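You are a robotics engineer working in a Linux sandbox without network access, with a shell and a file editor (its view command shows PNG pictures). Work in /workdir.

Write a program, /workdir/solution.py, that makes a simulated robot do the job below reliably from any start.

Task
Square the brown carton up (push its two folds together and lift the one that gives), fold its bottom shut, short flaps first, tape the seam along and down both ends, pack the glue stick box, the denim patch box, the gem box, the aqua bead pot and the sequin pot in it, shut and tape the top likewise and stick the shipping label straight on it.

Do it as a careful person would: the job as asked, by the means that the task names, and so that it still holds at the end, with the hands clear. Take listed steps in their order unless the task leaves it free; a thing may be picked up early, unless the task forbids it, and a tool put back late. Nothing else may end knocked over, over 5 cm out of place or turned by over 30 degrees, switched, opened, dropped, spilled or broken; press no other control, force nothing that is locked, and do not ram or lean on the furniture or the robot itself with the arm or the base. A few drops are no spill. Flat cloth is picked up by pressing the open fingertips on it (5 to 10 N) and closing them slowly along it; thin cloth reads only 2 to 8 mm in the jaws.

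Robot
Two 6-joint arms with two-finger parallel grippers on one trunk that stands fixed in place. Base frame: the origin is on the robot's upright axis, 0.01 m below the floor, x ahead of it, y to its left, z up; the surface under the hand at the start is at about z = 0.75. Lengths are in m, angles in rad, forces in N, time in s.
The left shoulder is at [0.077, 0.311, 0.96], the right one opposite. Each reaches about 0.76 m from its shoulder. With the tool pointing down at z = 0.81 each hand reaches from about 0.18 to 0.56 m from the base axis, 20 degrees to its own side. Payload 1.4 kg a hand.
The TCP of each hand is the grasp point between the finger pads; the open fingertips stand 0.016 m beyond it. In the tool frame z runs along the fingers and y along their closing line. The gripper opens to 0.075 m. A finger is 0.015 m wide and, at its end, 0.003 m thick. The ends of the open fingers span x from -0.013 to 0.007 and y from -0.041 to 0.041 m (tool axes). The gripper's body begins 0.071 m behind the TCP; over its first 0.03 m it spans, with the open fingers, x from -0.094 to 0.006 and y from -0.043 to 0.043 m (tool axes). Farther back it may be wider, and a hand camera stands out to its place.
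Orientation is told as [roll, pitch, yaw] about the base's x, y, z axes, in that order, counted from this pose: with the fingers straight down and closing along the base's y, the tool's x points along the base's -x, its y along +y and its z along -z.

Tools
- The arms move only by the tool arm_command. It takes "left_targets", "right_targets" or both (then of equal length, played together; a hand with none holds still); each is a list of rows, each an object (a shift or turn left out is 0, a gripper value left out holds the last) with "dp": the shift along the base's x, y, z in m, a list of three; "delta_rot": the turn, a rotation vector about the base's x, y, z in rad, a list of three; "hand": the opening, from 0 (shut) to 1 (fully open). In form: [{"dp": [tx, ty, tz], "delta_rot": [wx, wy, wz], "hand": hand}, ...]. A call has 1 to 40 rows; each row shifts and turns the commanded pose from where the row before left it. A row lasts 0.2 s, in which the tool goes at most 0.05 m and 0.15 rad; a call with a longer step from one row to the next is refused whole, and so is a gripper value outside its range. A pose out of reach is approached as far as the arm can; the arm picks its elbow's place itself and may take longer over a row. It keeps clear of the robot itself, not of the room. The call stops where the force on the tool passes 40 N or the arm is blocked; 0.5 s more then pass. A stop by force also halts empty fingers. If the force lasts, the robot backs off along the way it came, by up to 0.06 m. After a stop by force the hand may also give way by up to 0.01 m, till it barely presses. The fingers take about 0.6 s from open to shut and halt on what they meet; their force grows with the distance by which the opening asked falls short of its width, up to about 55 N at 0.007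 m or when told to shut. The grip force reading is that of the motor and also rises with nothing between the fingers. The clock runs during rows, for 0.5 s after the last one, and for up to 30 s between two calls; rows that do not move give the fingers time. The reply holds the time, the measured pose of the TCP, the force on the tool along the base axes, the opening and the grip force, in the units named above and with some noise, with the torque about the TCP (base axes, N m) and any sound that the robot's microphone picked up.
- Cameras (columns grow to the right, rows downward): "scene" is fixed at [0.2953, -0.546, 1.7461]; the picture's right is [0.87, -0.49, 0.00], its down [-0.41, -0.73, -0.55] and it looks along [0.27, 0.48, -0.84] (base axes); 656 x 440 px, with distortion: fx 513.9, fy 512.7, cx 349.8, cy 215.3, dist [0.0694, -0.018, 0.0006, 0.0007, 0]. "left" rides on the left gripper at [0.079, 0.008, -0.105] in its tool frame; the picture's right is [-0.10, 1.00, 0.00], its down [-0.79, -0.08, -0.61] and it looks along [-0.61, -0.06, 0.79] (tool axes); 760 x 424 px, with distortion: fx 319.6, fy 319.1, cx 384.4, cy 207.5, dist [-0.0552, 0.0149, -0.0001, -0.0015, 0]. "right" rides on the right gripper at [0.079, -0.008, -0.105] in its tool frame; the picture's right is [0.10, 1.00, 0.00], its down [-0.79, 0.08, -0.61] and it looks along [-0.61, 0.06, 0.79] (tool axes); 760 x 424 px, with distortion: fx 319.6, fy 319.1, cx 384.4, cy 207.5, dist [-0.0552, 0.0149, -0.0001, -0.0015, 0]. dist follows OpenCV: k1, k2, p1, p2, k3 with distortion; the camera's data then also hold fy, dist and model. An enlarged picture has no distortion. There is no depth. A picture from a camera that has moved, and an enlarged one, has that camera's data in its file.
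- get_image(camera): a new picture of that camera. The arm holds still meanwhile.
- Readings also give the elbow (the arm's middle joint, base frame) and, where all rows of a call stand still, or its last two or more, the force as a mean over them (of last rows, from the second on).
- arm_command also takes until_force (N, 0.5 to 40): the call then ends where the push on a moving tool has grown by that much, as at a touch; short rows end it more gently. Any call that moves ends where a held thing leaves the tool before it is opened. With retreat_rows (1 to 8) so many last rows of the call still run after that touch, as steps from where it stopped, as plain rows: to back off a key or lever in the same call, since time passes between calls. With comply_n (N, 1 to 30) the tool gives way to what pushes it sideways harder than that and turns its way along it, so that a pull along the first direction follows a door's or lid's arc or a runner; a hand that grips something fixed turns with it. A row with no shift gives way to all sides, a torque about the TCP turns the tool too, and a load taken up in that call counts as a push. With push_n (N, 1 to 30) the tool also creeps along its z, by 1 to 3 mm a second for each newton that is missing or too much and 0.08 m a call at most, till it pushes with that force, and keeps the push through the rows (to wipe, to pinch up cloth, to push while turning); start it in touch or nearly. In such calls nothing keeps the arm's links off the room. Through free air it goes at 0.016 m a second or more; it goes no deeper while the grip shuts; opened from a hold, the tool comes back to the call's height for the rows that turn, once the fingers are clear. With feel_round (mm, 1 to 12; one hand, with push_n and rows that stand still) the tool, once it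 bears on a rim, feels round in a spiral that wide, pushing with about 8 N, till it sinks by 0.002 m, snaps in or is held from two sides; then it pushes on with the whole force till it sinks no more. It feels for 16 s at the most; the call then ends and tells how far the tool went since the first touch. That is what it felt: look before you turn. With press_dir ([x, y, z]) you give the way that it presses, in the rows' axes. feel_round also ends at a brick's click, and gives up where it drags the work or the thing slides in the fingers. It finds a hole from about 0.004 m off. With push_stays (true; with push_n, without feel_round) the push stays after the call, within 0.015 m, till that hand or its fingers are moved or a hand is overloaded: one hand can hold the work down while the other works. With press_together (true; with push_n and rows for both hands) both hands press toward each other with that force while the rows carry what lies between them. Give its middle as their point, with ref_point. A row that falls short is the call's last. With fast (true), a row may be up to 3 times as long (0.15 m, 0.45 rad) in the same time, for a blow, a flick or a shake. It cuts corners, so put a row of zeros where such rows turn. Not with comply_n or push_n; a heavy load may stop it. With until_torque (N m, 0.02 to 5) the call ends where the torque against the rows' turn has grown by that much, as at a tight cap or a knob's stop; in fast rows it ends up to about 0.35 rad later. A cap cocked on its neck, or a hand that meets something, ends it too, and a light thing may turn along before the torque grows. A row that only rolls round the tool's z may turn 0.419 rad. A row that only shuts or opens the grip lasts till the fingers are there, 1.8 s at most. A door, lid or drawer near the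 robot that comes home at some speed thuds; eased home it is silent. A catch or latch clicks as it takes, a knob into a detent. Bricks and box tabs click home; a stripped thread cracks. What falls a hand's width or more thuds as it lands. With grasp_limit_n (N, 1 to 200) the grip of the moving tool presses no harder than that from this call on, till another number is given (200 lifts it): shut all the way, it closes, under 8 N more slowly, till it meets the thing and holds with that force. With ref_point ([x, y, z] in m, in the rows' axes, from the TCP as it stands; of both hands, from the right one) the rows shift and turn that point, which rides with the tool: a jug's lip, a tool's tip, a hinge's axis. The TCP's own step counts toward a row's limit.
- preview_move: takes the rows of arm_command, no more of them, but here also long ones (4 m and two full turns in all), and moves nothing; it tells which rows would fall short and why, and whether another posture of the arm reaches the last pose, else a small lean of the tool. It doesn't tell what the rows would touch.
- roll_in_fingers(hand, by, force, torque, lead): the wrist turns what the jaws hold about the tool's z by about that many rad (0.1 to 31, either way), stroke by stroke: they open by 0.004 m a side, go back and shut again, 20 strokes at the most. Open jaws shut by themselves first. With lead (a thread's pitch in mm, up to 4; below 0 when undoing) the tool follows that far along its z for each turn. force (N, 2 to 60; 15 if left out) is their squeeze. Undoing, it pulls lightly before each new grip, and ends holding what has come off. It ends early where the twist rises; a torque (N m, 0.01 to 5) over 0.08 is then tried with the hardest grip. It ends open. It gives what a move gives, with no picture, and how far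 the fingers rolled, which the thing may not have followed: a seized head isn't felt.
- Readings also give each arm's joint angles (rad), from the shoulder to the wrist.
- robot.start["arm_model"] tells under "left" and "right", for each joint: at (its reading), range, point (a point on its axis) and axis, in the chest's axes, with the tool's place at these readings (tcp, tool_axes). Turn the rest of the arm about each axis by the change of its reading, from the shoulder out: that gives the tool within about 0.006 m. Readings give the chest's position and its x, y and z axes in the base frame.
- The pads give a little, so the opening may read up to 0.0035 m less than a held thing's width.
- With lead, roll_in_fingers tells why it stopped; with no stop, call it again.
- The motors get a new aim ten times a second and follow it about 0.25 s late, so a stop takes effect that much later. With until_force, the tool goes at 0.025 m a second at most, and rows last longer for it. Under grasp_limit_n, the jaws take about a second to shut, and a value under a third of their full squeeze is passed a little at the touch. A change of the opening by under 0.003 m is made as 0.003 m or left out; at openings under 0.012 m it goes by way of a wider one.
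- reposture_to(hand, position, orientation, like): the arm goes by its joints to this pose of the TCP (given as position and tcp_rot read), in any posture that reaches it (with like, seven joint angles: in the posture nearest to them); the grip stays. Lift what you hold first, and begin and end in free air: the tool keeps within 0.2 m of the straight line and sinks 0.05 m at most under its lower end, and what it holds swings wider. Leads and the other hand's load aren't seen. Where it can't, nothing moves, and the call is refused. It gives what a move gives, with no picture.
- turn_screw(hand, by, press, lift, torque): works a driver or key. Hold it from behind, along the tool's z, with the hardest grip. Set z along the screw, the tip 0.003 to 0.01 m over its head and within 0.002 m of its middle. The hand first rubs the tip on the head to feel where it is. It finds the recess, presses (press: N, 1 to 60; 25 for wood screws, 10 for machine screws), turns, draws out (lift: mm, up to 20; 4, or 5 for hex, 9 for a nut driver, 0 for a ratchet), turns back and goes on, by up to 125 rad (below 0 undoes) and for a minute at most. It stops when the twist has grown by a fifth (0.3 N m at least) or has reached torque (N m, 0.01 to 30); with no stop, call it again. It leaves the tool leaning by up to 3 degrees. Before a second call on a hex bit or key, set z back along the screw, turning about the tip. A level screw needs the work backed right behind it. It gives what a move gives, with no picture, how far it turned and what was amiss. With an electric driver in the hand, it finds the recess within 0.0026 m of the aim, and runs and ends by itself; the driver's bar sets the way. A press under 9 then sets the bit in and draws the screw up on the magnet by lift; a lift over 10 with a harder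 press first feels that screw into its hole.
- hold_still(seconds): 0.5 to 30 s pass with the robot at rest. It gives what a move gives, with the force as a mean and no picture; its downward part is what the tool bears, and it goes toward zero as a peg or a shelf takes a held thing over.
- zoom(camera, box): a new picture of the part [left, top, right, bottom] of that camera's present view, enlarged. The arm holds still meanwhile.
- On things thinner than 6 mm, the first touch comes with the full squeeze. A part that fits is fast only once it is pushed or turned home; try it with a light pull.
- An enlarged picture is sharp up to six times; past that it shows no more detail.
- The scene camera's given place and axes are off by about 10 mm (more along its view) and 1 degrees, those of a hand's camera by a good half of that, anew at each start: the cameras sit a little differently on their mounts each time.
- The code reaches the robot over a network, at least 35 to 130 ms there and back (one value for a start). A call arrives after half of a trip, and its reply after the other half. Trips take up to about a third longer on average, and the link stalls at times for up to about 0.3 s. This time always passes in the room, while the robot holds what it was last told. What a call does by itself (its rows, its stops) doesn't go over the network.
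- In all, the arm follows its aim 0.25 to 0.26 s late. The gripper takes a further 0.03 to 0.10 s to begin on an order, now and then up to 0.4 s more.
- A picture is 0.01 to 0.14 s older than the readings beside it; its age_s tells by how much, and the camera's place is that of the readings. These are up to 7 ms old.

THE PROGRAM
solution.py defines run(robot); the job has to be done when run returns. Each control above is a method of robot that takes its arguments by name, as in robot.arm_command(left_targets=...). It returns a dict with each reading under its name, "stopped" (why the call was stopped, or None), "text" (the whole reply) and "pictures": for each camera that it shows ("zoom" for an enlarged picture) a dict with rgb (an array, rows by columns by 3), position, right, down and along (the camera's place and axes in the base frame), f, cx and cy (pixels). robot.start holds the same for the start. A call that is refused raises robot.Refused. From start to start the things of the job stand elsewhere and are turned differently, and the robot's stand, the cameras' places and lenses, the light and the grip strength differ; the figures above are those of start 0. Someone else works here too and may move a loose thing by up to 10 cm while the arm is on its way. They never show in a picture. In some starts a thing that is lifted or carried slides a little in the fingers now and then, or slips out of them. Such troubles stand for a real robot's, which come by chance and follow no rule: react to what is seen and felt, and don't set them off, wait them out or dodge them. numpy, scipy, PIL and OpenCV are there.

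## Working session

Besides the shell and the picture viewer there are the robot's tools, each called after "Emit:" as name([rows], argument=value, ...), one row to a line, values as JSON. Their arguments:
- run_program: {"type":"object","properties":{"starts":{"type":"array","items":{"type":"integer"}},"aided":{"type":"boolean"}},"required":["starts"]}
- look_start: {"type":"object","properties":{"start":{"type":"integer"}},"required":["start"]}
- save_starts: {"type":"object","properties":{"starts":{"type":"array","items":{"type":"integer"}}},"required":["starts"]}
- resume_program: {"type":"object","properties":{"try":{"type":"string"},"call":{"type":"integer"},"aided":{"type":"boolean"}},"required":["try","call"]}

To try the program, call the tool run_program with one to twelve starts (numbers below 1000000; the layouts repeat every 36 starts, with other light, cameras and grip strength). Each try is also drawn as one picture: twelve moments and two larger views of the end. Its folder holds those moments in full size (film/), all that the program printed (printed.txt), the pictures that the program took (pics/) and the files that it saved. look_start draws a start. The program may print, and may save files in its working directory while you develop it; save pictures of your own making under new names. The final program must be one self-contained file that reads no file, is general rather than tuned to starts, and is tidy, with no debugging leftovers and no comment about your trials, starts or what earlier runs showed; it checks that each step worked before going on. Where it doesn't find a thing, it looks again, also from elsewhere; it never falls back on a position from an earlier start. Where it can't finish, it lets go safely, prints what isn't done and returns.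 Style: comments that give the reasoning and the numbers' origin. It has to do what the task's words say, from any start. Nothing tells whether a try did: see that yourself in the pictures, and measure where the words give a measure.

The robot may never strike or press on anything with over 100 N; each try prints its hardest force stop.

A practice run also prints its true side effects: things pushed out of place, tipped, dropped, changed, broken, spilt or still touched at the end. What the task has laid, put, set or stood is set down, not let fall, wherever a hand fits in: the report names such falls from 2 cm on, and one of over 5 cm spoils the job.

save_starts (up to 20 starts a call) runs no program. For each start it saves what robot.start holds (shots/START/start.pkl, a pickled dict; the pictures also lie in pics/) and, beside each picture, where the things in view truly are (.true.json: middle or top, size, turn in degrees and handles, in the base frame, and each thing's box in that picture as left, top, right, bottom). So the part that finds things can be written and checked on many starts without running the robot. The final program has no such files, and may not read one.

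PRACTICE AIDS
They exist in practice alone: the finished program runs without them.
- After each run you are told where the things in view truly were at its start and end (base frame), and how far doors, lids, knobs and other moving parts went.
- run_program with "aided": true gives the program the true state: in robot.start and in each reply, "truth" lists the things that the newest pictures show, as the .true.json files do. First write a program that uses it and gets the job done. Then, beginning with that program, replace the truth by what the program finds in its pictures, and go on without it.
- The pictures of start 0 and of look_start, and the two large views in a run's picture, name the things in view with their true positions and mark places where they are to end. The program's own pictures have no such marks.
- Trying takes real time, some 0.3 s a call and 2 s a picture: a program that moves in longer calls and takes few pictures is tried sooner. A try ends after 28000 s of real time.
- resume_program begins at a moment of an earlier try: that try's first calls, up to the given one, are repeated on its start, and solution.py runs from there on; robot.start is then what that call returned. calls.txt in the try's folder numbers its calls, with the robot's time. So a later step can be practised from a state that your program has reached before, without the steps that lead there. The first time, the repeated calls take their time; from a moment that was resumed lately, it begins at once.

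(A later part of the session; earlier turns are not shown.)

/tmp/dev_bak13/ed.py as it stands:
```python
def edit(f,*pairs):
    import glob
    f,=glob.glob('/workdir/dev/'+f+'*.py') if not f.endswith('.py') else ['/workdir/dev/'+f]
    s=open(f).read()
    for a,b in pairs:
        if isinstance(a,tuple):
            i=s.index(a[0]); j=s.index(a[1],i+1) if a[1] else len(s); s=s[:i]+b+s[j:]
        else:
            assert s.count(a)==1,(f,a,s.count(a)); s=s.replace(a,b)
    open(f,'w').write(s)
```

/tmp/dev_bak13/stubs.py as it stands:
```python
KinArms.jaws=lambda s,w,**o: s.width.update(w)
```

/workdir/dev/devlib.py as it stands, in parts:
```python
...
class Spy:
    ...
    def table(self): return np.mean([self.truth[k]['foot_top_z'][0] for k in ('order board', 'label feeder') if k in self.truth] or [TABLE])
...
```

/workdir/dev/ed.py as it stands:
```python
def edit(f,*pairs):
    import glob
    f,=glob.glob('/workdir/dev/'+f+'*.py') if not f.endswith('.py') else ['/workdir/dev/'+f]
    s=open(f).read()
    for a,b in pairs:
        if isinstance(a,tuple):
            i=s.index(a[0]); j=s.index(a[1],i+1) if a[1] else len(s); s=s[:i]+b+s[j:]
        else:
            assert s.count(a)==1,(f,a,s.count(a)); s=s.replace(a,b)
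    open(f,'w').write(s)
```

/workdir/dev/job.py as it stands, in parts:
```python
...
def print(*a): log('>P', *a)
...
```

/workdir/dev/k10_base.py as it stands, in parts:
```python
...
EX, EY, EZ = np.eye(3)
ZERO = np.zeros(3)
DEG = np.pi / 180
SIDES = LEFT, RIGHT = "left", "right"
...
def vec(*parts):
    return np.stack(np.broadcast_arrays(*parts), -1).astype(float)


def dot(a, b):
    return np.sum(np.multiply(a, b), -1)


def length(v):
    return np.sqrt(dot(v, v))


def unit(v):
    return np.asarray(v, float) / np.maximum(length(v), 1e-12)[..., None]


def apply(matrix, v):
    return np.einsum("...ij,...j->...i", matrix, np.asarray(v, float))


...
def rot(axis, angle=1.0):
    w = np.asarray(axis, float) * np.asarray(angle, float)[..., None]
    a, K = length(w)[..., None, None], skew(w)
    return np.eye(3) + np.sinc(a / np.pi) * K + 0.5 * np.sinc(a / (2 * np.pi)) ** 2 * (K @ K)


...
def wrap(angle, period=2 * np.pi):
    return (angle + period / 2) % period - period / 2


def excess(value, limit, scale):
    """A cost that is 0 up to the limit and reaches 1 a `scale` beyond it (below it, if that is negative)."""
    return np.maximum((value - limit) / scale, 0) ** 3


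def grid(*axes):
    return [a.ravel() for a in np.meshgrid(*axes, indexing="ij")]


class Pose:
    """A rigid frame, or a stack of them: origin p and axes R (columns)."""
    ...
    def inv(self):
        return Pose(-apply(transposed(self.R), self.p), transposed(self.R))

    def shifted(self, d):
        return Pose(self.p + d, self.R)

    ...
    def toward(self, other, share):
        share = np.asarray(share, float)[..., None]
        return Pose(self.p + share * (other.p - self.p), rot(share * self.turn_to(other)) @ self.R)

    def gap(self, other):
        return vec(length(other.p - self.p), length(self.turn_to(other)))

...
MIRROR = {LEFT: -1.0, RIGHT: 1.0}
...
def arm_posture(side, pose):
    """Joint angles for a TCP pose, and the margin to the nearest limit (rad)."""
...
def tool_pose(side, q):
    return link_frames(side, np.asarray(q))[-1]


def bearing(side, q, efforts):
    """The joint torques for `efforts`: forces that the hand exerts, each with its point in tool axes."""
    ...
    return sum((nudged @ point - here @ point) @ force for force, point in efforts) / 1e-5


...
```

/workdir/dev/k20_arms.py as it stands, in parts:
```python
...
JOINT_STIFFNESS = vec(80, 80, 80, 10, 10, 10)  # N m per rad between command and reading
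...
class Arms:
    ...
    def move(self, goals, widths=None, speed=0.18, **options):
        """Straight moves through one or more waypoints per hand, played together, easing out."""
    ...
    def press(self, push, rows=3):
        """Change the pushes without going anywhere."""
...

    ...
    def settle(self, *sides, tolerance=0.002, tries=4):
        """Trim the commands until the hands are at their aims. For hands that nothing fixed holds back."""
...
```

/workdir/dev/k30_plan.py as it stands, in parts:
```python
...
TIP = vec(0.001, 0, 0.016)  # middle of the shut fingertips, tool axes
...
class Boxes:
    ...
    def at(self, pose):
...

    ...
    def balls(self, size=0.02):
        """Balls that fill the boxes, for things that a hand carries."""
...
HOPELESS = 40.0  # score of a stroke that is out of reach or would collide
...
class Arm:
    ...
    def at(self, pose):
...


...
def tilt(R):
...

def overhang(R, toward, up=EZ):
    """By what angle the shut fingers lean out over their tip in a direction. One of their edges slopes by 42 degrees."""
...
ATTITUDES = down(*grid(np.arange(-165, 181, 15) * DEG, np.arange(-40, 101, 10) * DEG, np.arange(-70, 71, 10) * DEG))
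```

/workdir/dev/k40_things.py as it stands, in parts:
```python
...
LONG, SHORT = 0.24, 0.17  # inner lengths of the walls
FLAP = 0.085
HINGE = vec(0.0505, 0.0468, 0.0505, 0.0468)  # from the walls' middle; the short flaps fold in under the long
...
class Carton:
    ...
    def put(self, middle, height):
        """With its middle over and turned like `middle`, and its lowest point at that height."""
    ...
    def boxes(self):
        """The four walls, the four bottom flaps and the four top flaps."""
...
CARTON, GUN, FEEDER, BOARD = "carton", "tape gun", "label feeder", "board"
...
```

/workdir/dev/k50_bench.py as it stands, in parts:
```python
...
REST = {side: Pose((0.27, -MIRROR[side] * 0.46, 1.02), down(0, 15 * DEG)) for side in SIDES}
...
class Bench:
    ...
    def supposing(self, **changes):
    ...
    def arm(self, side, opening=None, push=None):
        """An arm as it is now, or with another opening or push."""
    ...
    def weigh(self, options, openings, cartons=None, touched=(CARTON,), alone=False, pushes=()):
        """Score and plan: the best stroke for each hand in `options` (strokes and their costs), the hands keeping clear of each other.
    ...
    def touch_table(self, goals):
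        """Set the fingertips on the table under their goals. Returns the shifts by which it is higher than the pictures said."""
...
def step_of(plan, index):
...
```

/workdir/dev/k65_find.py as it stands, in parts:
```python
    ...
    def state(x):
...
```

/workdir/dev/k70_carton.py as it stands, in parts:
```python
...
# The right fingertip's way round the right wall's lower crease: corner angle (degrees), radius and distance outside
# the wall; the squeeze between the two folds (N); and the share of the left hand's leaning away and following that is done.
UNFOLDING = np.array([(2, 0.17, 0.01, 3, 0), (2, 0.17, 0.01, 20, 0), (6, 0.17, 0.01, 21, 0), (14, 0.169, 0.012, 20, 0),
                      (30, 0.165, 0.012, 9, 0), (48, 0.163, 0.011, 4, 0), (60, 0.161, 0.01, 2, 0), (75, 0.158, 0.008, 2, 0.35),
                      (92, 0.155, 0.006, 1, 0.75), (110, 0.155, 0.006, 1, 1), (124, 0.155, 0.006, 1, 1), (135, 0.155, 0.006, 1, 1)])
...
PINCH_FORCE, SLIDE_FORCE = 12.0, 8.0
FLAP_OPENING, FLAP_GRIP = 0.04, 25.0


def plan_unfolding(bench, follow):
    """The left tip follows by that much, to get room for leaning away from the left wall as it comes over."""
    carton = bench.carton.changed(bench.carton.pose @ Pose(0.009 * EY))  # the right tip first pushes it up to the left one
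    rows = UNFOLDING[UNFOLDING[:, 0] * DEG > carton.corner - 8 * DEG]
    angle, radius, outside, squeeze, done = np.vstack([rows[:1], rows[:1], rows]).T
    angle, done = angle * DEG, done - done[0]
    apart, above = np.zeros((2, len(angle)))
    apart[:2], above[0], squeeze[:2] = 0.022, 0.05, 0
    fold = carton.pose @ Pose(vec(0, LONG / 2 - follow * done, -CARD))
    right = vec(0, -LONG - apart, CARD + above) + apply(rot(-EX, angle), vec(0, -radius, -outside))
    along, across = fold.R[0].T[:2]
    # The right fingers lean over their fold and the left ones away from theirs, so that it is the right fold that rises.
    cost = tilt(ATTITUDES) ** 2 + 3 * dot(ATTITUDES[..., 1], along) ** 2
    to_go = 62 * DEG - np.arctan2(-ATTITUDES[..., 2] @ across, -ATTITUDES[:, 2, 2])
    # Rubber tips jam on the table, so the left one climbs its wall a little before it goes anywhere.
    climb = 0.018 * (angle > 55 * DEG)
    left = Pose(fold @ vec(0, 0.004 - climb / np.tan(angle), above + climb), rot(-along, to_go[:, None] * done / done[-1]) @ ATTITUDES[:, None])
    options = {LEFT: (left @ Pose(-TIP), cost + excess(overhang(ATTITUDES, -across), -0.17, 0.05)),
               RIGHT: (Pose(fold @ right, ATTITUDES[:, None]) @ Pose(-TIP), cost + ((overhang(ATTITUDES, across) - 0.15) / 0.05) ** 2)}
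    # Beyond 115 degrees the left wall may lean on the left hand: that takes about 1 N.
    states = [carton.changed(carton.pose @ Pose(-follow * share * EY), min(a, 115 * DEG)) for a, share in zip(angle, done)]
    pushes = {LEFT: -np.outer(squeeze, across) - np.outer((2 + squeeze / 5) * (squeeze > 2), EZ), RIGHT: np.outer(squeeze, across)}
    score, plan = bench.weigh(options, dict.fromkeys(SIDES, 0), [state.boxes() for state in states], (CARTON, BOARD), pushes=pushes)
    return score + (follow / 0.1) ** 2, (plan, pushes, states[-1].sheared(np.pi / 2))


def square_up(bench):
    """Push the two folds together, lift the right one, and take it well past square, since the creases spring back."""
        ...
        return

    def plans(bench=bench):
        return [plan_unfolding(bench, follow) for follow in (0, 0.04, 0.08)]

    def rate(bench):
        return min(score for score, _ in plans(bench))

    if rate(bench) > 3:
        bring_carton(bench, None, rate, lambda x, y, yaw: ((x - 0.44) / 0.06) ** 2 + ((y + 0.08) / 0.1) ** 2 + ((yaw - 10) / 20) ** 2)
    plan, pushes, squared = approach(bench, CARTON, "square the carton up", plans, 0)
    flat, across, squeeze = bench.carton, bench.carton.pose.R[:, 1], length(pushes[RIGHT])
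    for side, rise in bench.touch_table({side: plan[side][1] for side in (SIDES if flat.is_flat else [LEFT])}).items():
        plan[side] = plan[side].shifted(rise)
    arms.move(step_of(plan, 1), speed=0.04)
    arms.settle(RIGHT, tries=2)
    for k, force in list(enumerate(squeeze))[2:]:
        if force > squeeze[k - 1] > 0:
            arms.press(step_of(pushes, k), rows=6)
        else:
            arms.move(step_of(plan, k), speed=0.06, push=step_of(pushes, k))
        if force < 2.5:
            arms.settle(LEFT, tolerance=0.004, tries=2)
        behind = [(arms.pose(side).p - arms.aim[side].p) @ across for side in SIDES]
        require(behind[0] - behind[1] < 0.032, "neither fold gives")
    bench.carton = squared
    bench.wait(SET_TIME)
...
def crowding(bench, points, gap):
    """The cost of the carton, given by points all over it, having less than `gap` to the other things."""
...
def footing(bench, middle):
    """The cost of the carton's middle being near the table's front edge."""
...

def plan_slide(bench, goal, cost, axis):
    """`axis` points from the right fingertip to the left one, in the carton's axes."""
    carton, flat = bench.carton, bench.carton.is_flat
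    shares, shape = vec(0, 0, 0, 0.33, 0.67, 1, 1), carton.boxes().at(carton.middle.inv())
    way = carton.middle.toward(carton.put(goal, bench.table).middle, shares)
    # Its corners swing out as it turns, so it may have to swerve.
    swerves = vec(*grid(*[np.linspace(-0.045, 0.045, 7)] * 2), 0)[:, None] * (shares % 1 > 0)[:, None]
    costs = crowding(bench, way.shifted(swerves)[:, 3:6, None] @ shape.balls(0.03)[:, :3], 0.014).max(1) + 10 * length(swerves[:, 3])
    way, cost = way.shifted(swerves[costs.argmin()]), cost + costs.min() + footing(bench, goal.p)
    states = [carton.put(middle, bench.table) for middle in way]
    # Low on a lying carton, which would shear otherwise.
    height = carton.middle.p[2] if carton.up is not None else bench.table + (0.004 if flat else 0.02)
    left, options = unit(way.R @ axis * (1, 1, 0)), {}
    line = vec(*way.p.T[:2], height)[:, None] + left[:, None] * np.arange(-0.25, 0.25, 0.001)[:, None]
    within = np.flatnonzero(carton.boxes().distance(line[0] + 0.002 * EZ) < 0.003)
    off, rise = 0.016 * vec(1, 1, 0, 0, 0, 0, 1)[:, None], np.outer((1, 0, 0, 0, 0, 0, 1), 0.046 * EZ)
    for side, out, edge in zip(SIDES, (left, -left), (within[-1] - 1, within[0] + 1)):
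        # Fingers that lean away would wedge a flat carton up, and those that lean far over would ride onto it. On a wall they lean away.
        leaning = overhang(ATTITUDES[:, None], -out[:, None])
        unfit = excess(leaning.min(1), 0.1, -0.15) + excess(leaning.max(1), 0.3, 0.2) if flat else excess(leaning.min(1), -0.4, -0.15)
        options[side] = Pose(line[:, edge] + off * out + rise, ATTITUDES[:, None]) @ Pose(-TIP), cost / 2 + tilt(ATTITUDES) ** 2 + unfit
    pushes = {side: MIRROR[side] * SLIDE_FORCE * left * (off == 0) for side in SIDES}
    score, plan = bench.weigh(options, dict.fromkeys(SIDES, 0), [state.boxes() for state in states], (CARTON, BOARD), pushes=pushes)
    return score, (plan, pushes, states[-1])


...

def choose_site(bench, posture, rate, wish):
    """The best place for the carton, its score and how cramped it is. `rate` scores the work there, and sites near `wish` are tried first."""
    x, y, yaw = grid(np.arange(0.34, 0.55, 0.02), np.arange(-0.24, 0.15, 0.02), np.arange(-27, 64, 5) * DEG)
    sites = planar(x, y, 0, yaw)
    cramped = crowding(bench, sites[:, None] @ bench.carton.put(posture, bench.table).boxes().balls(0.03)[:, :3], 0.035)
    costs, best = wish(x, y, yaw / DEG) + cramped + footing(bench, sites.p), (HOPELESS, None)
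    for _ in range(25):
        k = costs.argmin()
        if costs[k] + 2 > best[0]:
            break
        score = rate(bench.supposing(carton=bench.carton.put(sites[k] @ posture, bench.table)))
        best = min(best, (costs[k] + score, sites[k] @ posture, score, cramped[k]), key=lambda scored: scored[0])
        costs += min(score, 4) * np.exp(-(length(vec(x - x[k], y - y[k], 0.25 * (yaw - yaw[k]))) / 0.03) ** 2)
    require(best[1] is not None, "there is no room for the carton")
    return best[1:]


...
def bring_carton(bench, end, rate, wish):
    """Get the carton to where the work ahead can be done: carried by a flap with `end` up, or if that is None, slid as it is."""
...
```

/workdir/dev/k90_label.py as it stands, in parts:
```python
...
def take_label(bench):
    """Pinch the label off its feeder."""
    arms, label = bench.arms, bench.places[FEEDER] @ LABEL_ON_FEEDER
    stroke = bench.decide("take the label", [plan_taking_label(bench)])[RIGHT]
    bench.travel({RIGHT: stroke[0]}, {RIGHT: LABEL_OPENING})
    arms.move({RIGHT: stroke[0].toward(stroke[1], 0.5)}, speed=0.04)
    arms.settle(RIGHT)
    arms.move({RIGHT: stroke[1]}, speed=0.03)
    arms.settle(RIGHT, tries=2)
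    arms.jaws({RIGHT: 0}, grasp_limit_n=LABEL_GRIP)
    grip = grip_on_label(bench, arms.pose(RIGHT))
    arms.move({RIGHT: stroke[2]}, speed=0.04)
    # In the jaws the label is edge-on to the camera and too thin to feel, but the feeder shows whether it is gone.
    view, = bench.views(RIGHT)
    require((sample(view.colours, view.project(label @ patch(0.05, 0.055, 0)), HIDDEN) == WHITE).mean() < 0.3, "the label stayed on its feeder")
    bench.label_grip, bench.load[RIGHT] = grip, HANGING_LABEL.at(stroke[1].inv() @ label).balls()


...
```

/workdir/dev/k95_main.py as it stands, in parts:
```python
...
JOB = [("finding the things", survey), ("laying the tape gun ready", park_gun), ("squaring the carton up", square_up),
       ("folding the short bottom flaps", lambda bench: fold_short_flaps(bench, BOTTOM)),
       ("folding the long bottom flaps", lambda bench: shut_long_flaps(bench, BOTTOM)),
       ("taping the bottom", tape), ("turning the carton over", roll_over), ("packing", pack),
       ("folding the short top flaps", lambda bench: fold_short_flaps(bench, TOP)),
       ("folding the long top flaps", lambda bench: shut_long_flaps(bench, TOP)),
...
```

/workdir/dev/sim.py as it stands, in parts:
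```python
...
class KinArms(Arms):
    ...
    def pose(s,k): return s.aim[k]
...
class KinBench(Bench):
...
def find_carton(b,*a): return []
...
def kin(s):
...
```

```bash
cd /workdir && grep -n "^def bearing" -A14 dev/k10_base.py; grep -n "^def excess" -A5 dev/k10_base.py; sed -n '/^class Carton/,/^ITEM/p' dev/k40_things.py; sed -n '/^def find_carton/,$p' dev/k65_find.py; cat dev/k95_main.py
```

```text
210:def bearing(side, q, efforts):
211-    """The joint torques for `efforts`: forces that the hand exerts, each with its point in tool axes."""
212-    here, nudged = tool_pose(side, q[..., None, :]), tool_pose(side, q[..., None, :] + 1e-5 * np.eye(6))
213-    return sum((nudged @ point - here @ point) @ force for force, point in efforts) / 1e-5
214-
215-
216-def margin(side, pose):
217-    return arm_posture(side, pose)[1]
218-
219-
220-def weight_torque(side, q):
221-    """What the arm's own weight does to each joint: about 8 N of hand, and 4, 7 and 11 N more up the arm."""
222-    torque = bearing(side, q, [(-8 * EZ, vec(-0.035, 0, -0.115))])
223-    torque[1:4] += np.cumsum((np.sin(link_pitches(q)) * (5.8, 2.75, 0.24))[::-1])[::-1]
224-    return torque
75:def excess(value, limit, scale):
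76-    """A cost that is 0 up to the limit and reaches 1 a `scale` beyond it (below it, if that is negative)."""
77-    return np.maximum((value - limit) / scale, 0) ** 3
78-
79-
80-def grid(*axes):
class Carton:
    """Four walls that shear as a parallelogram, with a flap at each end of each.

    The frame sits in the middle of the front wall's inner face, which is the wall that the flat carton
    lies on: x points to the top end, y to the left wall and z into the carton. `corner` is the angle
    between front and left wall. `flaps[end][wall]` is 0 in line with the wall and pi/2 when shut.
    """

    def __init__(self, pose, corner=2 * DEG, flaps=np.zeros((2, 4))):
        self.pose, self.corner, self.flaps = pose, corner, np.array(flaps, float)

    def changed(self, pose=None, corner=None, flaps=()):
        other = Carton(self.pose if pose is None else pose, self.corner if corner is None else corner, self.flaps)
        for which, angle in dict(flaps).items():
            other.flaps[which] = angle
        return other

    def sheared(self, corner):
        """With another corner angle: about its middle if it stands, else on the wall that it lies on."""
        other, lowest = self.changed(corner=corner), self.walls().p[:, 2].argmin()
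        if self.up is None:
            return other.changed(self.walls()[lowest] @ other.walls()[lowest].inv() @ self.pose)
        return other.changed(self.pose.shifted(self.middle.p - other.middle.p))

    def put(self, middle, height):
        """With its middle over and turned like `middle`, and its lowest point at that height."""
        other = self.changed(middle @ self.middle.inv() @ self.pose)
        return other.changed(other.pose.shifted((height - other.boxes().corners()[..., 2].min()) * EZ))

    def left_to_right(self, walls):
        return dict(zip(SIDES, sorted(walls, key=lambda wall: -self.walls().p[wall, 1])))

    def walls(self):
        """Frames like the carton's own, in the middle of each wall's inner face."""
        side = SHORT * vec(0, -np.cos(self.corner), np.sin(self.corner))
        middles = [ZERO, (side - LONG * EY) / 2, side, (side + LONG * EY) / 2]
        return self.pose @ Pose(middles, rot(-EX, vec(0, self.corner, np.pi, np.pi + self.corner)))

    def flap_frames(self):
        """Frames [end][wall] in the middle of each crease: x along the flap, z out of its inner face."""
        end = vec(-1, 1)[:, None]
        turn = rot(EZ, vec(np.pi, 0)[:, None]) @ rot(-EY, self.flaps)
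        return self.walls() @ Pose(vec(end * HINGE, 0, -CARD / 2), turn)

    def boxes(self):
        """The four walls, the four bottom flaps and the four top flaps."""
        widths = vec(LONG, SHORT, LONG, SHORT) / 2
        walls = Boxes(self.walls() @ Pose(-CARD / 2 * EZ), vec(HINGE, widths, CARD / 2))
        flaps = Boxes(self.flap_frames() @ Pose(FLAP / 2 * EX), np.tile(vec(FLAP / 2, widths - 0.003, CARD / 2), (2, 1)))
        return walls + flaps

    @property
    def middle(self):
        """The carton's axes, at its centre."""
        return Pose(self.walls().p.mean(0), self.pose.R)

    @property
    def is_flat(self):
        return self.corner < 10 * DEG

    @property
    def is_open(self):
        """Whether it stands with its upper long flaps up, so that one can see into it."""
        return self.up is not None and self.flaps[self.up, LONG_WALLS].max() < 25 * DEG

    @property
    def up(self):
        """The end that points up; None if the carton lies on a wall."""
        return None if abs(self.pose.R[2, 0]) < 0.7 else int(self.pose.R[2, 0] > 0)

    @property
    def lid(self):
        """The middle of the standing carton's upper face: x along the seam to the left, z up."""
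        along = self.pose.R[:, 1] * np.sign(self.pose.R[1, 1] - 0.7 * self.pose.R[0, 1])
        return Pose(self.middle.p + (HINGE[0] + CARD / 2) * EZ, axes(EZ, along))


# The tape gun's frame lies on the table under the roll's hub, x along the handle toward the roller.
GUN_HANDLE = Boxes.spanning((-0.188, -0.06, -0.038, -0.016, 0.015, 0.044))
GUN_SHAPE = GUN_HANDLE + Boxes.spanning((-0.054, 0.054, -0.04, 0.04, 0, 0.058), (-0.04, 0.04, -0.054, 0.054, 0, 0.058),
                                        (0.04, 0.119, -0.07, -0.01, 0, 0.058))
ROLLER, ROLLER_RADIUS = vec(0.106, -0.057, 0.029), 0.0125
GUN_WEIGHT, GUN_CENTRE = 3.7, vec(-0.01, -0.012, 0.025)
LABEL_LONG, LABEL_WIDE = 0.114, 0.076
LABEL_CORNERS = vec(*grid((-LABEL_LONG / 2, LABEL_LONG / 2), (-LABEL_WIDE / 2, LABEL_WIDE / 2)), 0)
LABEL_ON_FEEDER = Pose((-0.027, 0, 0.075))  # its near end stands out by 0.024
FEEDER_SHAPE = Boxes.spanning((-0.06, 0.06, -0.059, 0.059, 0, 0.076), (-0.085, -0.06, -0.04, 0.04, 0.072, 0.076))
BOARD_HEIGHT = 0.008
BOARD_SHAPE = Boxes.spanning((-0.15, 0.15, -0.095, 0.095, 0, BOARD_HEIGHT))
CARTON, GUN, FEEDER, BOARD = "carton", "tape gun", "label feeder", "board"
ITEMS = {"aqua bead pot": (0.048, 0.048, 0.038), "sequin pot": (0.048, 0.048, 0.038), "gem box": (0.07, 0.046, 0.026),
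def find_carton(bench, *other_guesses):
    """Look at the carton. If it isn't as expected, it may be as one of the other guesses; a second look has to confirm that."""
    views, guesses = [], (bench.carton, *other_guesses)
    for eyes in VIEWPOINTS:
        views += bench.look(bench.carton.middle.p, {side: eyes[side] for side in SIDES if side not in bench.held}, 0.42)
        carton, quality = fit_carton(bench, views, bench.carton)
        if quality < 0.72:
            other = max((fit for guess in guesses for fit in seek_carton(bench, views, guess)), key=lambda fit: fit[1])
            carton, quality = other if other[1] > quality + 0.03 else (carton, quality)
        if carton.is_open:
            carton, quality = fit_carton(bench, views, measure_short_flaps(views, carton), 0.3)
        as_expected = (carton.middle.gap(bench.carton.middle) < (0.04, 0.35)).all()
        if quality > 0.4:
            bench.carton = carton
        if quality > 0.6 and (as_expected or eyes is VIEWPOINTS[-1]):
            return views
    raise Failed("the carton can't be made out")


def has_moved(bench, name, sides):
    """Look from where the hands are whether a thing is still in its place, and find it again if not."""
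    views = bench.views(*sides)
    if name == CARTON:
        # From so near little of the outline shows, much of it in shade, so another place counts only if it fits clearly better.
        (_, staying), (seen, moving) = [fit_carton(bench, views, bench.carton, leeway, CARDBOARD | DARK) for leeway in (0.06, 1)]
        if staying > 0.45 and (moving < staying + 0.05 or (bench.carton.middle.gap(seen.middle) < (0.012, 0.1)).all()):
            return False
        find_carton(bench)
        return True
    before = bench.places[name]
    if not locate(bench, [name], views, before):
        find(bench, name, before.p)
        return True
    return (before.gap(bench.places[name]) > (0.004, 0.06)).any()


def approach(bench, name, what, make_plans, opening):
    """Choose a plan and bring the hands to its start; anew if the thing has been moved by the time they are there."""
    scores = []
    for look_again in (True, True, False):
        plans = make_plans()
        scores.append(min(score for score, _ in plans))
        require(scores[-1] < scores[0] + 4, f"the {name} has got to where it is hard to reach")
        plan, *details = bench.decide(what, plans)
        bench.travel({side: REST[side] for side in SIDES if side not in plan})
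        bench.travel(step_of(plan, 0), opening if isinstance(opening, dict) else dict.fromkeys(plan, opening))
        if not (look_again and has_moved(bench, name, [side for side in plan if side not in bench.held])):
            return plan, *details


# ----------------------------------------------------------------------------
# The job
# ----------------------------------------------------------------------------
def taping_wish(x, y, yaw):
    """The left hand fits beside the gun only with the seam at a slant, which grows with the carton's place to the left."""
    return ((x - 0.445) / 0.03) ** 2 + ((y + 0.05) / 0.06) ** 2 + ((yaw - 54 - 120 * y) / 7) ** 2


def rate_closing(bench):
    folded = bench.carton.sheared(np.pi / 2).changed(flaps={(bench.carton.up, SHORT_WALLS): 85 * DEG})
    return rate_taping(bench.supposing(carton=folded)) + plan_tuck(bench.supposing(carton=folded))[0]


def fold_short_flaps(bench, end):
    if bench.carton.up is None:
        square_up(bench)
        bring_carton(bench, end, rate_closing, taping_wish)
    # One that is more than some 15 degrees short of level jams the long flaps.
    for depth, enough in ((125, 77), (130, 77), (130, 74), (None, 72)):
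        if bench.carton.flaps[end, SHORT_WALLS].min() > enough * DEG:
            return
        require(depth, "a short flap springs back")
        if plan_fold(bench, depth * DEG)[0] > 5:
            bring_carton(bench, end, lambda there: plan_fold(there, depth * DEG)[0], wish_to_stay(bench))
        was_jammed = depth > 125 and bench.carton.flaps[end, SHORT_WALLS].min() < 45 * DEG
        if bench.carton.flaps[end, LONG_WALLS].max() > (1 if was_jammed else 7) * DEG and bench.carton.flaps[end, SHORT_WALLS].min() < 15 * DEG:
            bend_flaps(bench, [dict(zip(SIDES, LONG_WALLS[::order])) for order in (1, -1)], APART)
        # Pushed by fingertips, the open tube would shear until its short flaps stand between the long ones.
        for wall in SHORT_WALLS if end == BOTTOM else ():
            if bench.carton.flaps[end, wall] < 15 * DEG:
                bend_flaps(bench, [{side: wall} for side in SIDES], INWARD)
        fold_pair(bench, depth * DEG)


def shut_long_flaps(bench, end):
    if bench.carton.flaps[end, LONG_WALLS].max() < 20 * DEG and bench.carton.flaps[end, SHORT_WALLS].min() < 72 * DEG:
        fold_short_flaps(bench, end)
    bring_carton(bench, end, rate_closing, taping_wish)
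    fold_long_flaps(bench)
    require(bench.carton.flaps[end, LONG_WALLS].min() > 40 * DEG, "a long flap stayed up")


def tape(bench):
    if rate_taping(bench) > 4:
        bring_carton(bench, None, rate_taping, taping_wish)
    tape_seam(bench)


JOB = [("finding the things", survey), ("laying the tape gun ready", park_gun), ("squaring the carton up", square_up),
       ("folding the short bottom flaps", lambda bench: fold_short_flaps(bench, BOTTOM)),
       ("folding the long bottom flaps", lambda bench: shut_long_flaps(bench, BOTTOM)),
       ("taping the bottom", tape), ("turning the carton over", roll_over), ("packing", pack),
       ("folding the short top flaps", lambda bench: fold_short_flaps(bench, TOP)),
       ("folding the long top flaps", lambda bench: shut_long_flaps(bench, TOP)),
       ("taping the top", tape), ("sticking the label on", stick_label)]
TIDYING = "putting the tape gun back", return_gun
TRIES = 5


@contextlib.contextmanager
def reporting(what):
    """Whatever goes wrong, a failed check, a refusal or a fit without data, the hands still have to be brought to safety."""
    try:
        yield
    except Exception as trouble:
        print(f"While {what}: {trouble}.")


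def back_off(bench):
    """Stop pushing, put back what is held, let go and bring both hands to rest, as far as that goes."""
    arms = bench.arms
    for side in SIDES:
        with reporting("easing off"):
            arms.press({side: ZERO})
        arms.anchor(side)
        with contextlib.suppress(Failed):
            bench.check_hold(side)
    for side in sorted(SIDES, key=lambda side: side in bench.held):
        with reporting("letting go"):
            if not len(bench.load[side]):
                arms.jaws({side: min(arms.opening(side) + 0.03, FULL_OPENING) if arms.opening(side) > 0.001 else 0.01})
            bench.withdraw(side)
        with reporting("backing off"):
            if side in bench.held:
                bench.set_down(side, bench.held[side][2])
            bench.rest(side)


def look_again(bench):
    """After a mishap, see how the carton stands and where anything that was lost has got to."""
    require(not bench.held, "a hand is still full")
    find_carton(bench)
    if GUN not in bench.places:
        find(bench, GUN, bench.let_go_at)
    if set(ITEMS) - set(map(ITEM_OF.get, bench.places)) - bench.packed:
        take_stock(bench)


def attempt(bench, what, step):
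    for again in range(TRIES):
        with reporting(what):
            if again and step is not survey:
                look_again(bench)
            step(bench)
            return True
        back_off(bench)
    return False


def run(robot):
    bench = Bench(robot)
    left_over = list(itertools.dropwhile(lambda step: attempt(bench, *step), JOB))
    if bench.gun_home is not None and not attempt(bench, *TIDYING):
        left_over.append(TIDYING)
    back_off(bench)
    print("Not done: " + ", ".join(what for what, _ in left_over) + "." if left_over else "The carton is packed, taped and labelled.")
```

```bash
cd /workdir && rm -rf /tmp/dev_bak15 && cp -r dev /tmp/dev_bak15 && cat > /tmp/e.py <<'EOF'
exec(open('/workdir/dev/ed.py').read())
edit('k70',
('''# the wall; the squeeze between the two folds (N); and the share of the left hand's leaning away and following that is done.
UNFOLDING = np.array([(2, 0.17, 0.01, 3, 0), (2, 0.17, 0.01, 20, 0), (6, 0.17, 0.01, 21, 0),''',
'''# the wall; the squeeze between the two folds (N); and the share of the left hand's leaning away and following that is done.
# It rises from the first touch on: if it sank, it would rock the left fold up, and then neither fold gives.
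UNFOLDING = np.array([(3, 0.17, 0.01, 3, 0), (4.3, 0.17, 0.01, 16, 0), (5.3, 0.17, 0.01, 21, 0),'''),
('''FLAP_OPENING, FLAP_GRIP = 0.04, 25.0
''','''FLAP_OPENING, FLAP_GRIP = 0.04, 25.0
SKIM_FORCE = 2.5  # keeps a fingertip down on the table
DRAG_RADIUS = 0.11  # the mean lever of the table's friction about the flat carton's middle
'''),
('CARD + above) + apply','CARD + above - 0.003 * (apart > 0)) + apply'),
('''    if rate(bench) > 3:
        bring_carton(bench, None, rate, lambda x, y, yaw: ((x - 0.44) / 0.06) ** 2 + ((y + 0.08) / 0.1) ** 2 + ((yaw - 10) / 20) ** 2)
''','''    def wish(x, y, yaw):
        return ((x - 0.44) / 0.06) ** 2 + ((y + 0.06) / 0.1) ** 2 + ((yaw - 5) / 20) ** 2

    for enough in (3, 4, 6, 9):
        if rate(bench) < enough:
            break
        if bench.carton.is_flat:
            shove_carton(bench, rate, wish)
        else:
            bring_carton(bench, None, rate, wish)
'''),
('''    arms.settle(RIGHT, tries=2)
    for k, force in list(enumerate(squeeze))[2:]:
        if force > squeeze[k - 1] > 0:
            arms.press(step_of(pushes, k), rows=6)
        else:
            arms.move(step_of(plan, k), speed=0.06, push=step_of(pushes, k))
''','''    for k, force in list(enumerate(squeeze))[2:]:
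        arms.move(step_of(plan, k), speed=0.004 if force > squeeze[k - 1] > 0 else 0.06, push=step_of(pushes, k))
'''),
(('def plan_slide','def choose_site'),'''def plan_shoves(bench, way, spot, inward):
    """Scored plans, one per hand, for pushing the flat carton's middle along `way` by a `spot` on its edge."""
    way = way[np.r_[0, 0, :len(way), -1]]
    off, above = np.zeros((2, len(way)))
    off[[0, 1, -1]], above[[0, -1]] = 0.02, 0.05
    strokes = Pose(vec(*(way @ (spot - np.outer(off, inward))).T[:2], bench.table + above), ATTITUDES[:, None]) @ Pose(-TIP)
    states = [bench.carton.put(middle, bench.table) for middle in way]
    for side in SIDES:
        cost = tilt(ATTITUDES) ** 2
        for k in (1, -2):
            # The table's drag on the rubber tip bends the arm. If that dug the tip in, it would jam.
            ahead, q = way[k].R @ inward, arm_posture(side, strokes[:, k])[0]
            up, on = (bearing(side, q, [(force, TIP)]) / np.sqrt(JOINT_STIFFNESS) for force in (EZ, ahead))
            cost = cost + excess(dot(up, on) / dot(up, up), -0.1, 0.3) + excess(np.abs(overhang(ATTITUDES, ahead) - 0.3), 0.25, 0.35)
        score, plan = bench.weigh({side: (strokes, cost)}, {side: 0}, [state.boxes() for state in states], alone=True)
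        yield score, (plan, states[-1])


def shove_carton(bench, rate, wish):
    """Push the flat carton toward a better site with one fingertip that skims the table."""
    edge, place, distance = grid(np.arange(4) * np.pi / 2, np.linspace(-0.8, 0.8, 11), np.arange(0.03, 0.16, 0.025))
    inward = rot(EZ, edge) @ EX
    spots = (HINGE[0] + FLAP, (LONG + SHORT) / 2, 0) * (place[:, None] * np.cross(EZ, inward) - inward)
    lever = np.cross(spots, inward)[:, 2:] / DRAG_RADIUS
    advance = distance[:, None] * np.linspace(0, 1, 4) / (1 + lever**2)
    turn = advance * lever / DRAG_RADIUS

    def plans():
        middle = bench.carton.middle
        ways = middle @ Pose(apply(rot(EZ, turn / 2), inward[:, None] * advance[..., None]), rot(EZ, turn))
        points, ends = ways[:, 1:, None] @ bench.carton.boxes().at(middle.inv()).balls(0.03)[:, :3], ways[:, -1]
        costs = (wish(*ends.p.T[:2], wrap(ends.yaw, np.pi) / DEG) + footing(bench, ends.p)
                 + crowding(bench, points, 0.014).max(1) + crowding(bench, points[:, -1], 0.035))
        best = HOPELESS, None
        for k in costs.argsort()[:40]:
            cost = (costs[k] - costs.min()) / 2
            if cost + 2 > best[0]:
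                break
            score, (plan, shoved) = min(plan_shoves(bench, ways[k], spots[k], inward[k]), key=lambda scored: scored[0])
            if cost + score + 2 < best[0]:
                score += min(rate(bench.supposing(carton=shoved)), 6)
                best = min(best, (cost + score, (plan, shoved)), key=lambda scored: scored[0])
        return [best]

    plan, shoved = approach(bench, CARTON, "push the flat carton", plans, 0)
    (side, rise), = bench.touch_table(step_of(plan, 1)).items()
    before, bench.carton = bench.carton, shoved
    bench.arms.move({side: plan[side][1].shifted(rise)}, speed=0.04, push={side: -SKIM_FORCE * EZ})
    bench.arms.move({side: plan[side][2:-1].shifted(rise)}, speed=0.04)
    bench.arms.move({side: plan[side][-1]}, speed=0.06, push={side: ZERO})
    find_carton(bench, before)


def plan_slide(bench, goal, cost):
    carton = bench.carton
    shares, shape = vec(0, 0, 0, 0.33, 0.67, 1, 1), carton.boxes().at(carton.middle.inv())
    way = carton.middle.toward(carton.put(goal, bench.table).middle, shares)
    # Its corners swing out as it turns, so it may have to swerve.
    swerves = vec(*grid(*[np.linspace(-0.045, 0.045, 7)] * 2), 0)[:, None] * (shares % 1 > 0)[:, None]
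    costs = crowding(bench, way.shifted(swerves)[:, 3:6, None] @ shape.balls(0.03)[:, :3], 0.014).max(1) + 10 * length(swerves[:, 3])
    way, cost = way.shifted(swerves[costs.argmin()]), cost + costs.min() + footing(bench, goal.p)
    states = [carton.put(middle, bench.table) for middle in way]
    # Low on a lying carton, which would shear otherwise.
    height = carton.middle.p[2] if carton.up is not None else bench.table + 0.02
    left, options = unit(way.R[..., 1] * np.sign(carton.pose.R[:, 1] @ (-0.5, 1, 0)) * (1, 1, 0)), {}
    line = vec(*way.p.T[:2], height)[:, None] + left[:, None] * np.arange(-0.25, 0.25, 0.001)[:, None]
    within = np.flatnonzero(carton.boxes().distance(line[0] + 0.002 * EZ) < 0.003)
    off, rise = 0.016 * vec(1, 1, 0, 0, 0, 0, 1)[:, None], np.outer((1, 0, 0, 0, 0, 0, 1), 0.046 * EZ)
    for side, out, edge in zip(SIDES, (left, -left), (within[-1] - 1, within[0] + 1)):
        unfit = excess(overhang(ATTITUDES[:, None], -out[:, None]).min(1), -0.4, -0.15)
        options[side] = Pose(line[:, edge] + off * out + rise, ATTITUDES[:, None]) @ Pose(-TIP), cost / 2 + tilt(ATTITUDES) ** 2 + unfit
    pushes = {side: MIRROR[side] * SLIDE_FORCE * left * (off == 0) for side in SIDES}
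    score, plan = bench.weigh(options, dict.fromkeys(SIDES, 0), [state.boxes() for state in states], (CARTON, BOARD), pushes=pushes)
    return score, (plan, pushes, states[-1])


def slide_carton(bench, goals):
    """Slide the carton to the best of the `goals`, between two fingertips on its ends."""
    arms = bench.arms
    plan, pushes, slid = approach(bench, CARTON, "slide the carton", lambda: [plan_slide(bench, *goal) for goal in goals], 0)
    arms.settle(*SIDES, tolerance=0.003, tries=2)
    before, bench.carton = bench.carton, slid
    for k in range(1, len(plan[LEFT]) - 1):
        arms.move(step_of(plan, k), speed=0.04, push=step_of(pushes, k))
        if k != 2:
            arms.settle(*SIDES, tolerance=0.003, tries=2)
    arms.press(dict.fromkeys(SIDES, ZERO))
    arms.move({side: [plan[side][-1].shifted(-0.04 * EZ), plan[side][-1]] for side in SIDES}, speed=0.05)
    find_carton(bench, before)


'''))
EOF
python3 /tmp/e.py; dev/J "LAST=2; SUBST=False" 0; cat > /tmp/t.py <<'EOF'
__name__='x'
exec(open('/workdir/dev/sim.py').read())
def tt(s,goals): return {k:ZERO for k in goals}
KinBench.touch_table=tt
_sh=shove_carton
def shove_carton(b,*a):
    _sh(b,*a); m=b.carton.middle; k=[k for k in SIDES if length(b.arms.aim[k].p-REST[k].p)>0.01][0]
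    OUT.append(f'->{np.round(m.p[:2],2)},{m.yaw/DEG:.0f} {k[0]} z{np.round(b.arms.aim[k].R[:,2],1)} at{np.round((m.inv()@b.arms.aim[k].p)[:2],2)}')
_ap=approach
def approach(b,name,what,mp,o):
    r=_ap(b,name,what,mp,o)
    if what.startswith('square'):
        q=arm_posture(RIGHT,r[0][RIGHT][4])[0]; S=tool_pose(RIGHT,q+bearing(RIGHT,q,[(r[1][RIGHT][4],TIP)])/JOINT_STIFFNESS)
        OUT.append(f'lead{np.round(S.gap(r[0][RIGHT][4]),3)}')
    return r
for s in map(int,sys.argv[1:]):
    b=kin(s); OUT=[]; JOB[1][1](b); OUT=[]; t=time.time(); m=b.carton.middle
    try: square_up(b)
    except Failed as e: OUT.append(str(e))
    print(s,np.round(m.p[:2],2),round(m.yaw/DEG),*OUT,f'cpu{time.time()-t:.0f}',flush=True)
EOF
(python3 /tmp/t.py 1 7 19 23 0 9 > /tmp/a1 2>&1 &) ; python3 /tmp/t.py 25 30 31 32 34 4 11 > /tmp/a2 2>&1; sleep 20; cat /tmp/a1 /tmp/a2 | sed 's/0\././g; s/  */ /g'
```

```text
1 [ .39 -.02] 23 push-flat:2.1 ->[.39 . ],9 r z[ . . -1.] at[-.11 -.22] squar-up:2.1 lead[.106 .409] cpu11
7 [.47 .01] 59 push-flat:4.0 ->[ .4 -.06],30 l z[ .3 -.2 -.9] at[ .15 -.06] squar-up:3.4 lead[.132 .497] cpu25
19 [ .52 -.01] 22 push-flat:2.6 ->[ .43 -.04],7 l z[ .6 -.3 -.8] at[ .15 -.03] squar-up:1.9 lead[.109 .402] cpu17
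23 [.51 .08] 0 push-flat:1.8 ->[ .51 -.07],0 l z[ .1 .2 -1. ] at[-. .22] squar-up:1.8 lead[.12 .426] cpu7
0 [ .5 -.14] 17 squar-up:1.9 lead[.134 .447] cpu4
9 [ .39 -.03] -21 squar-up:1.9 lead[.142 .54 ] cpu3
25 [.52 .07] 6 push-flat:2.2 ->[ .52 -.06],-7 l z[ .2 .1 -1. ] at[.02 .22] squar-up:1.8 lead[.123 .443] cpu18
30 [ .4 -.14] 31 push-flat:3.4 ->[ .38 -.11],17 r z[ .1 .2 -1. ] at[-.11 -.23] squar-up:3.1 lead[.117 .462] cpu56
31 [.49 .02] -14 push-flat:1.8 ->[ .47 -.09],-14 l z[ .1 .1 -1. ] at[-. .22] squar-up:1.4 lead[.113 .437] cpu36
32 [.53 .02] 19 push-flat:2.5 ->[ .43 -.02],19 l z[ .6 -.3 -.8] at[.15 .01] squar-up:1.9 lead[.12 .408] cpu16
34 [.5 .02] -21 push-flat:1.4 ->[ .48 -.09],2 l z[ .1 .2 -1. ] at[-.04 .22] squar-up:1.3 lead[.114 .403] cpu6
4 [ .53 -.21] 0 squar-up:2.0 lead[.128 .421] cpu3
11 [.38 .04] 6 squar-up:2.3 lead[.115 .438] cpu3
```

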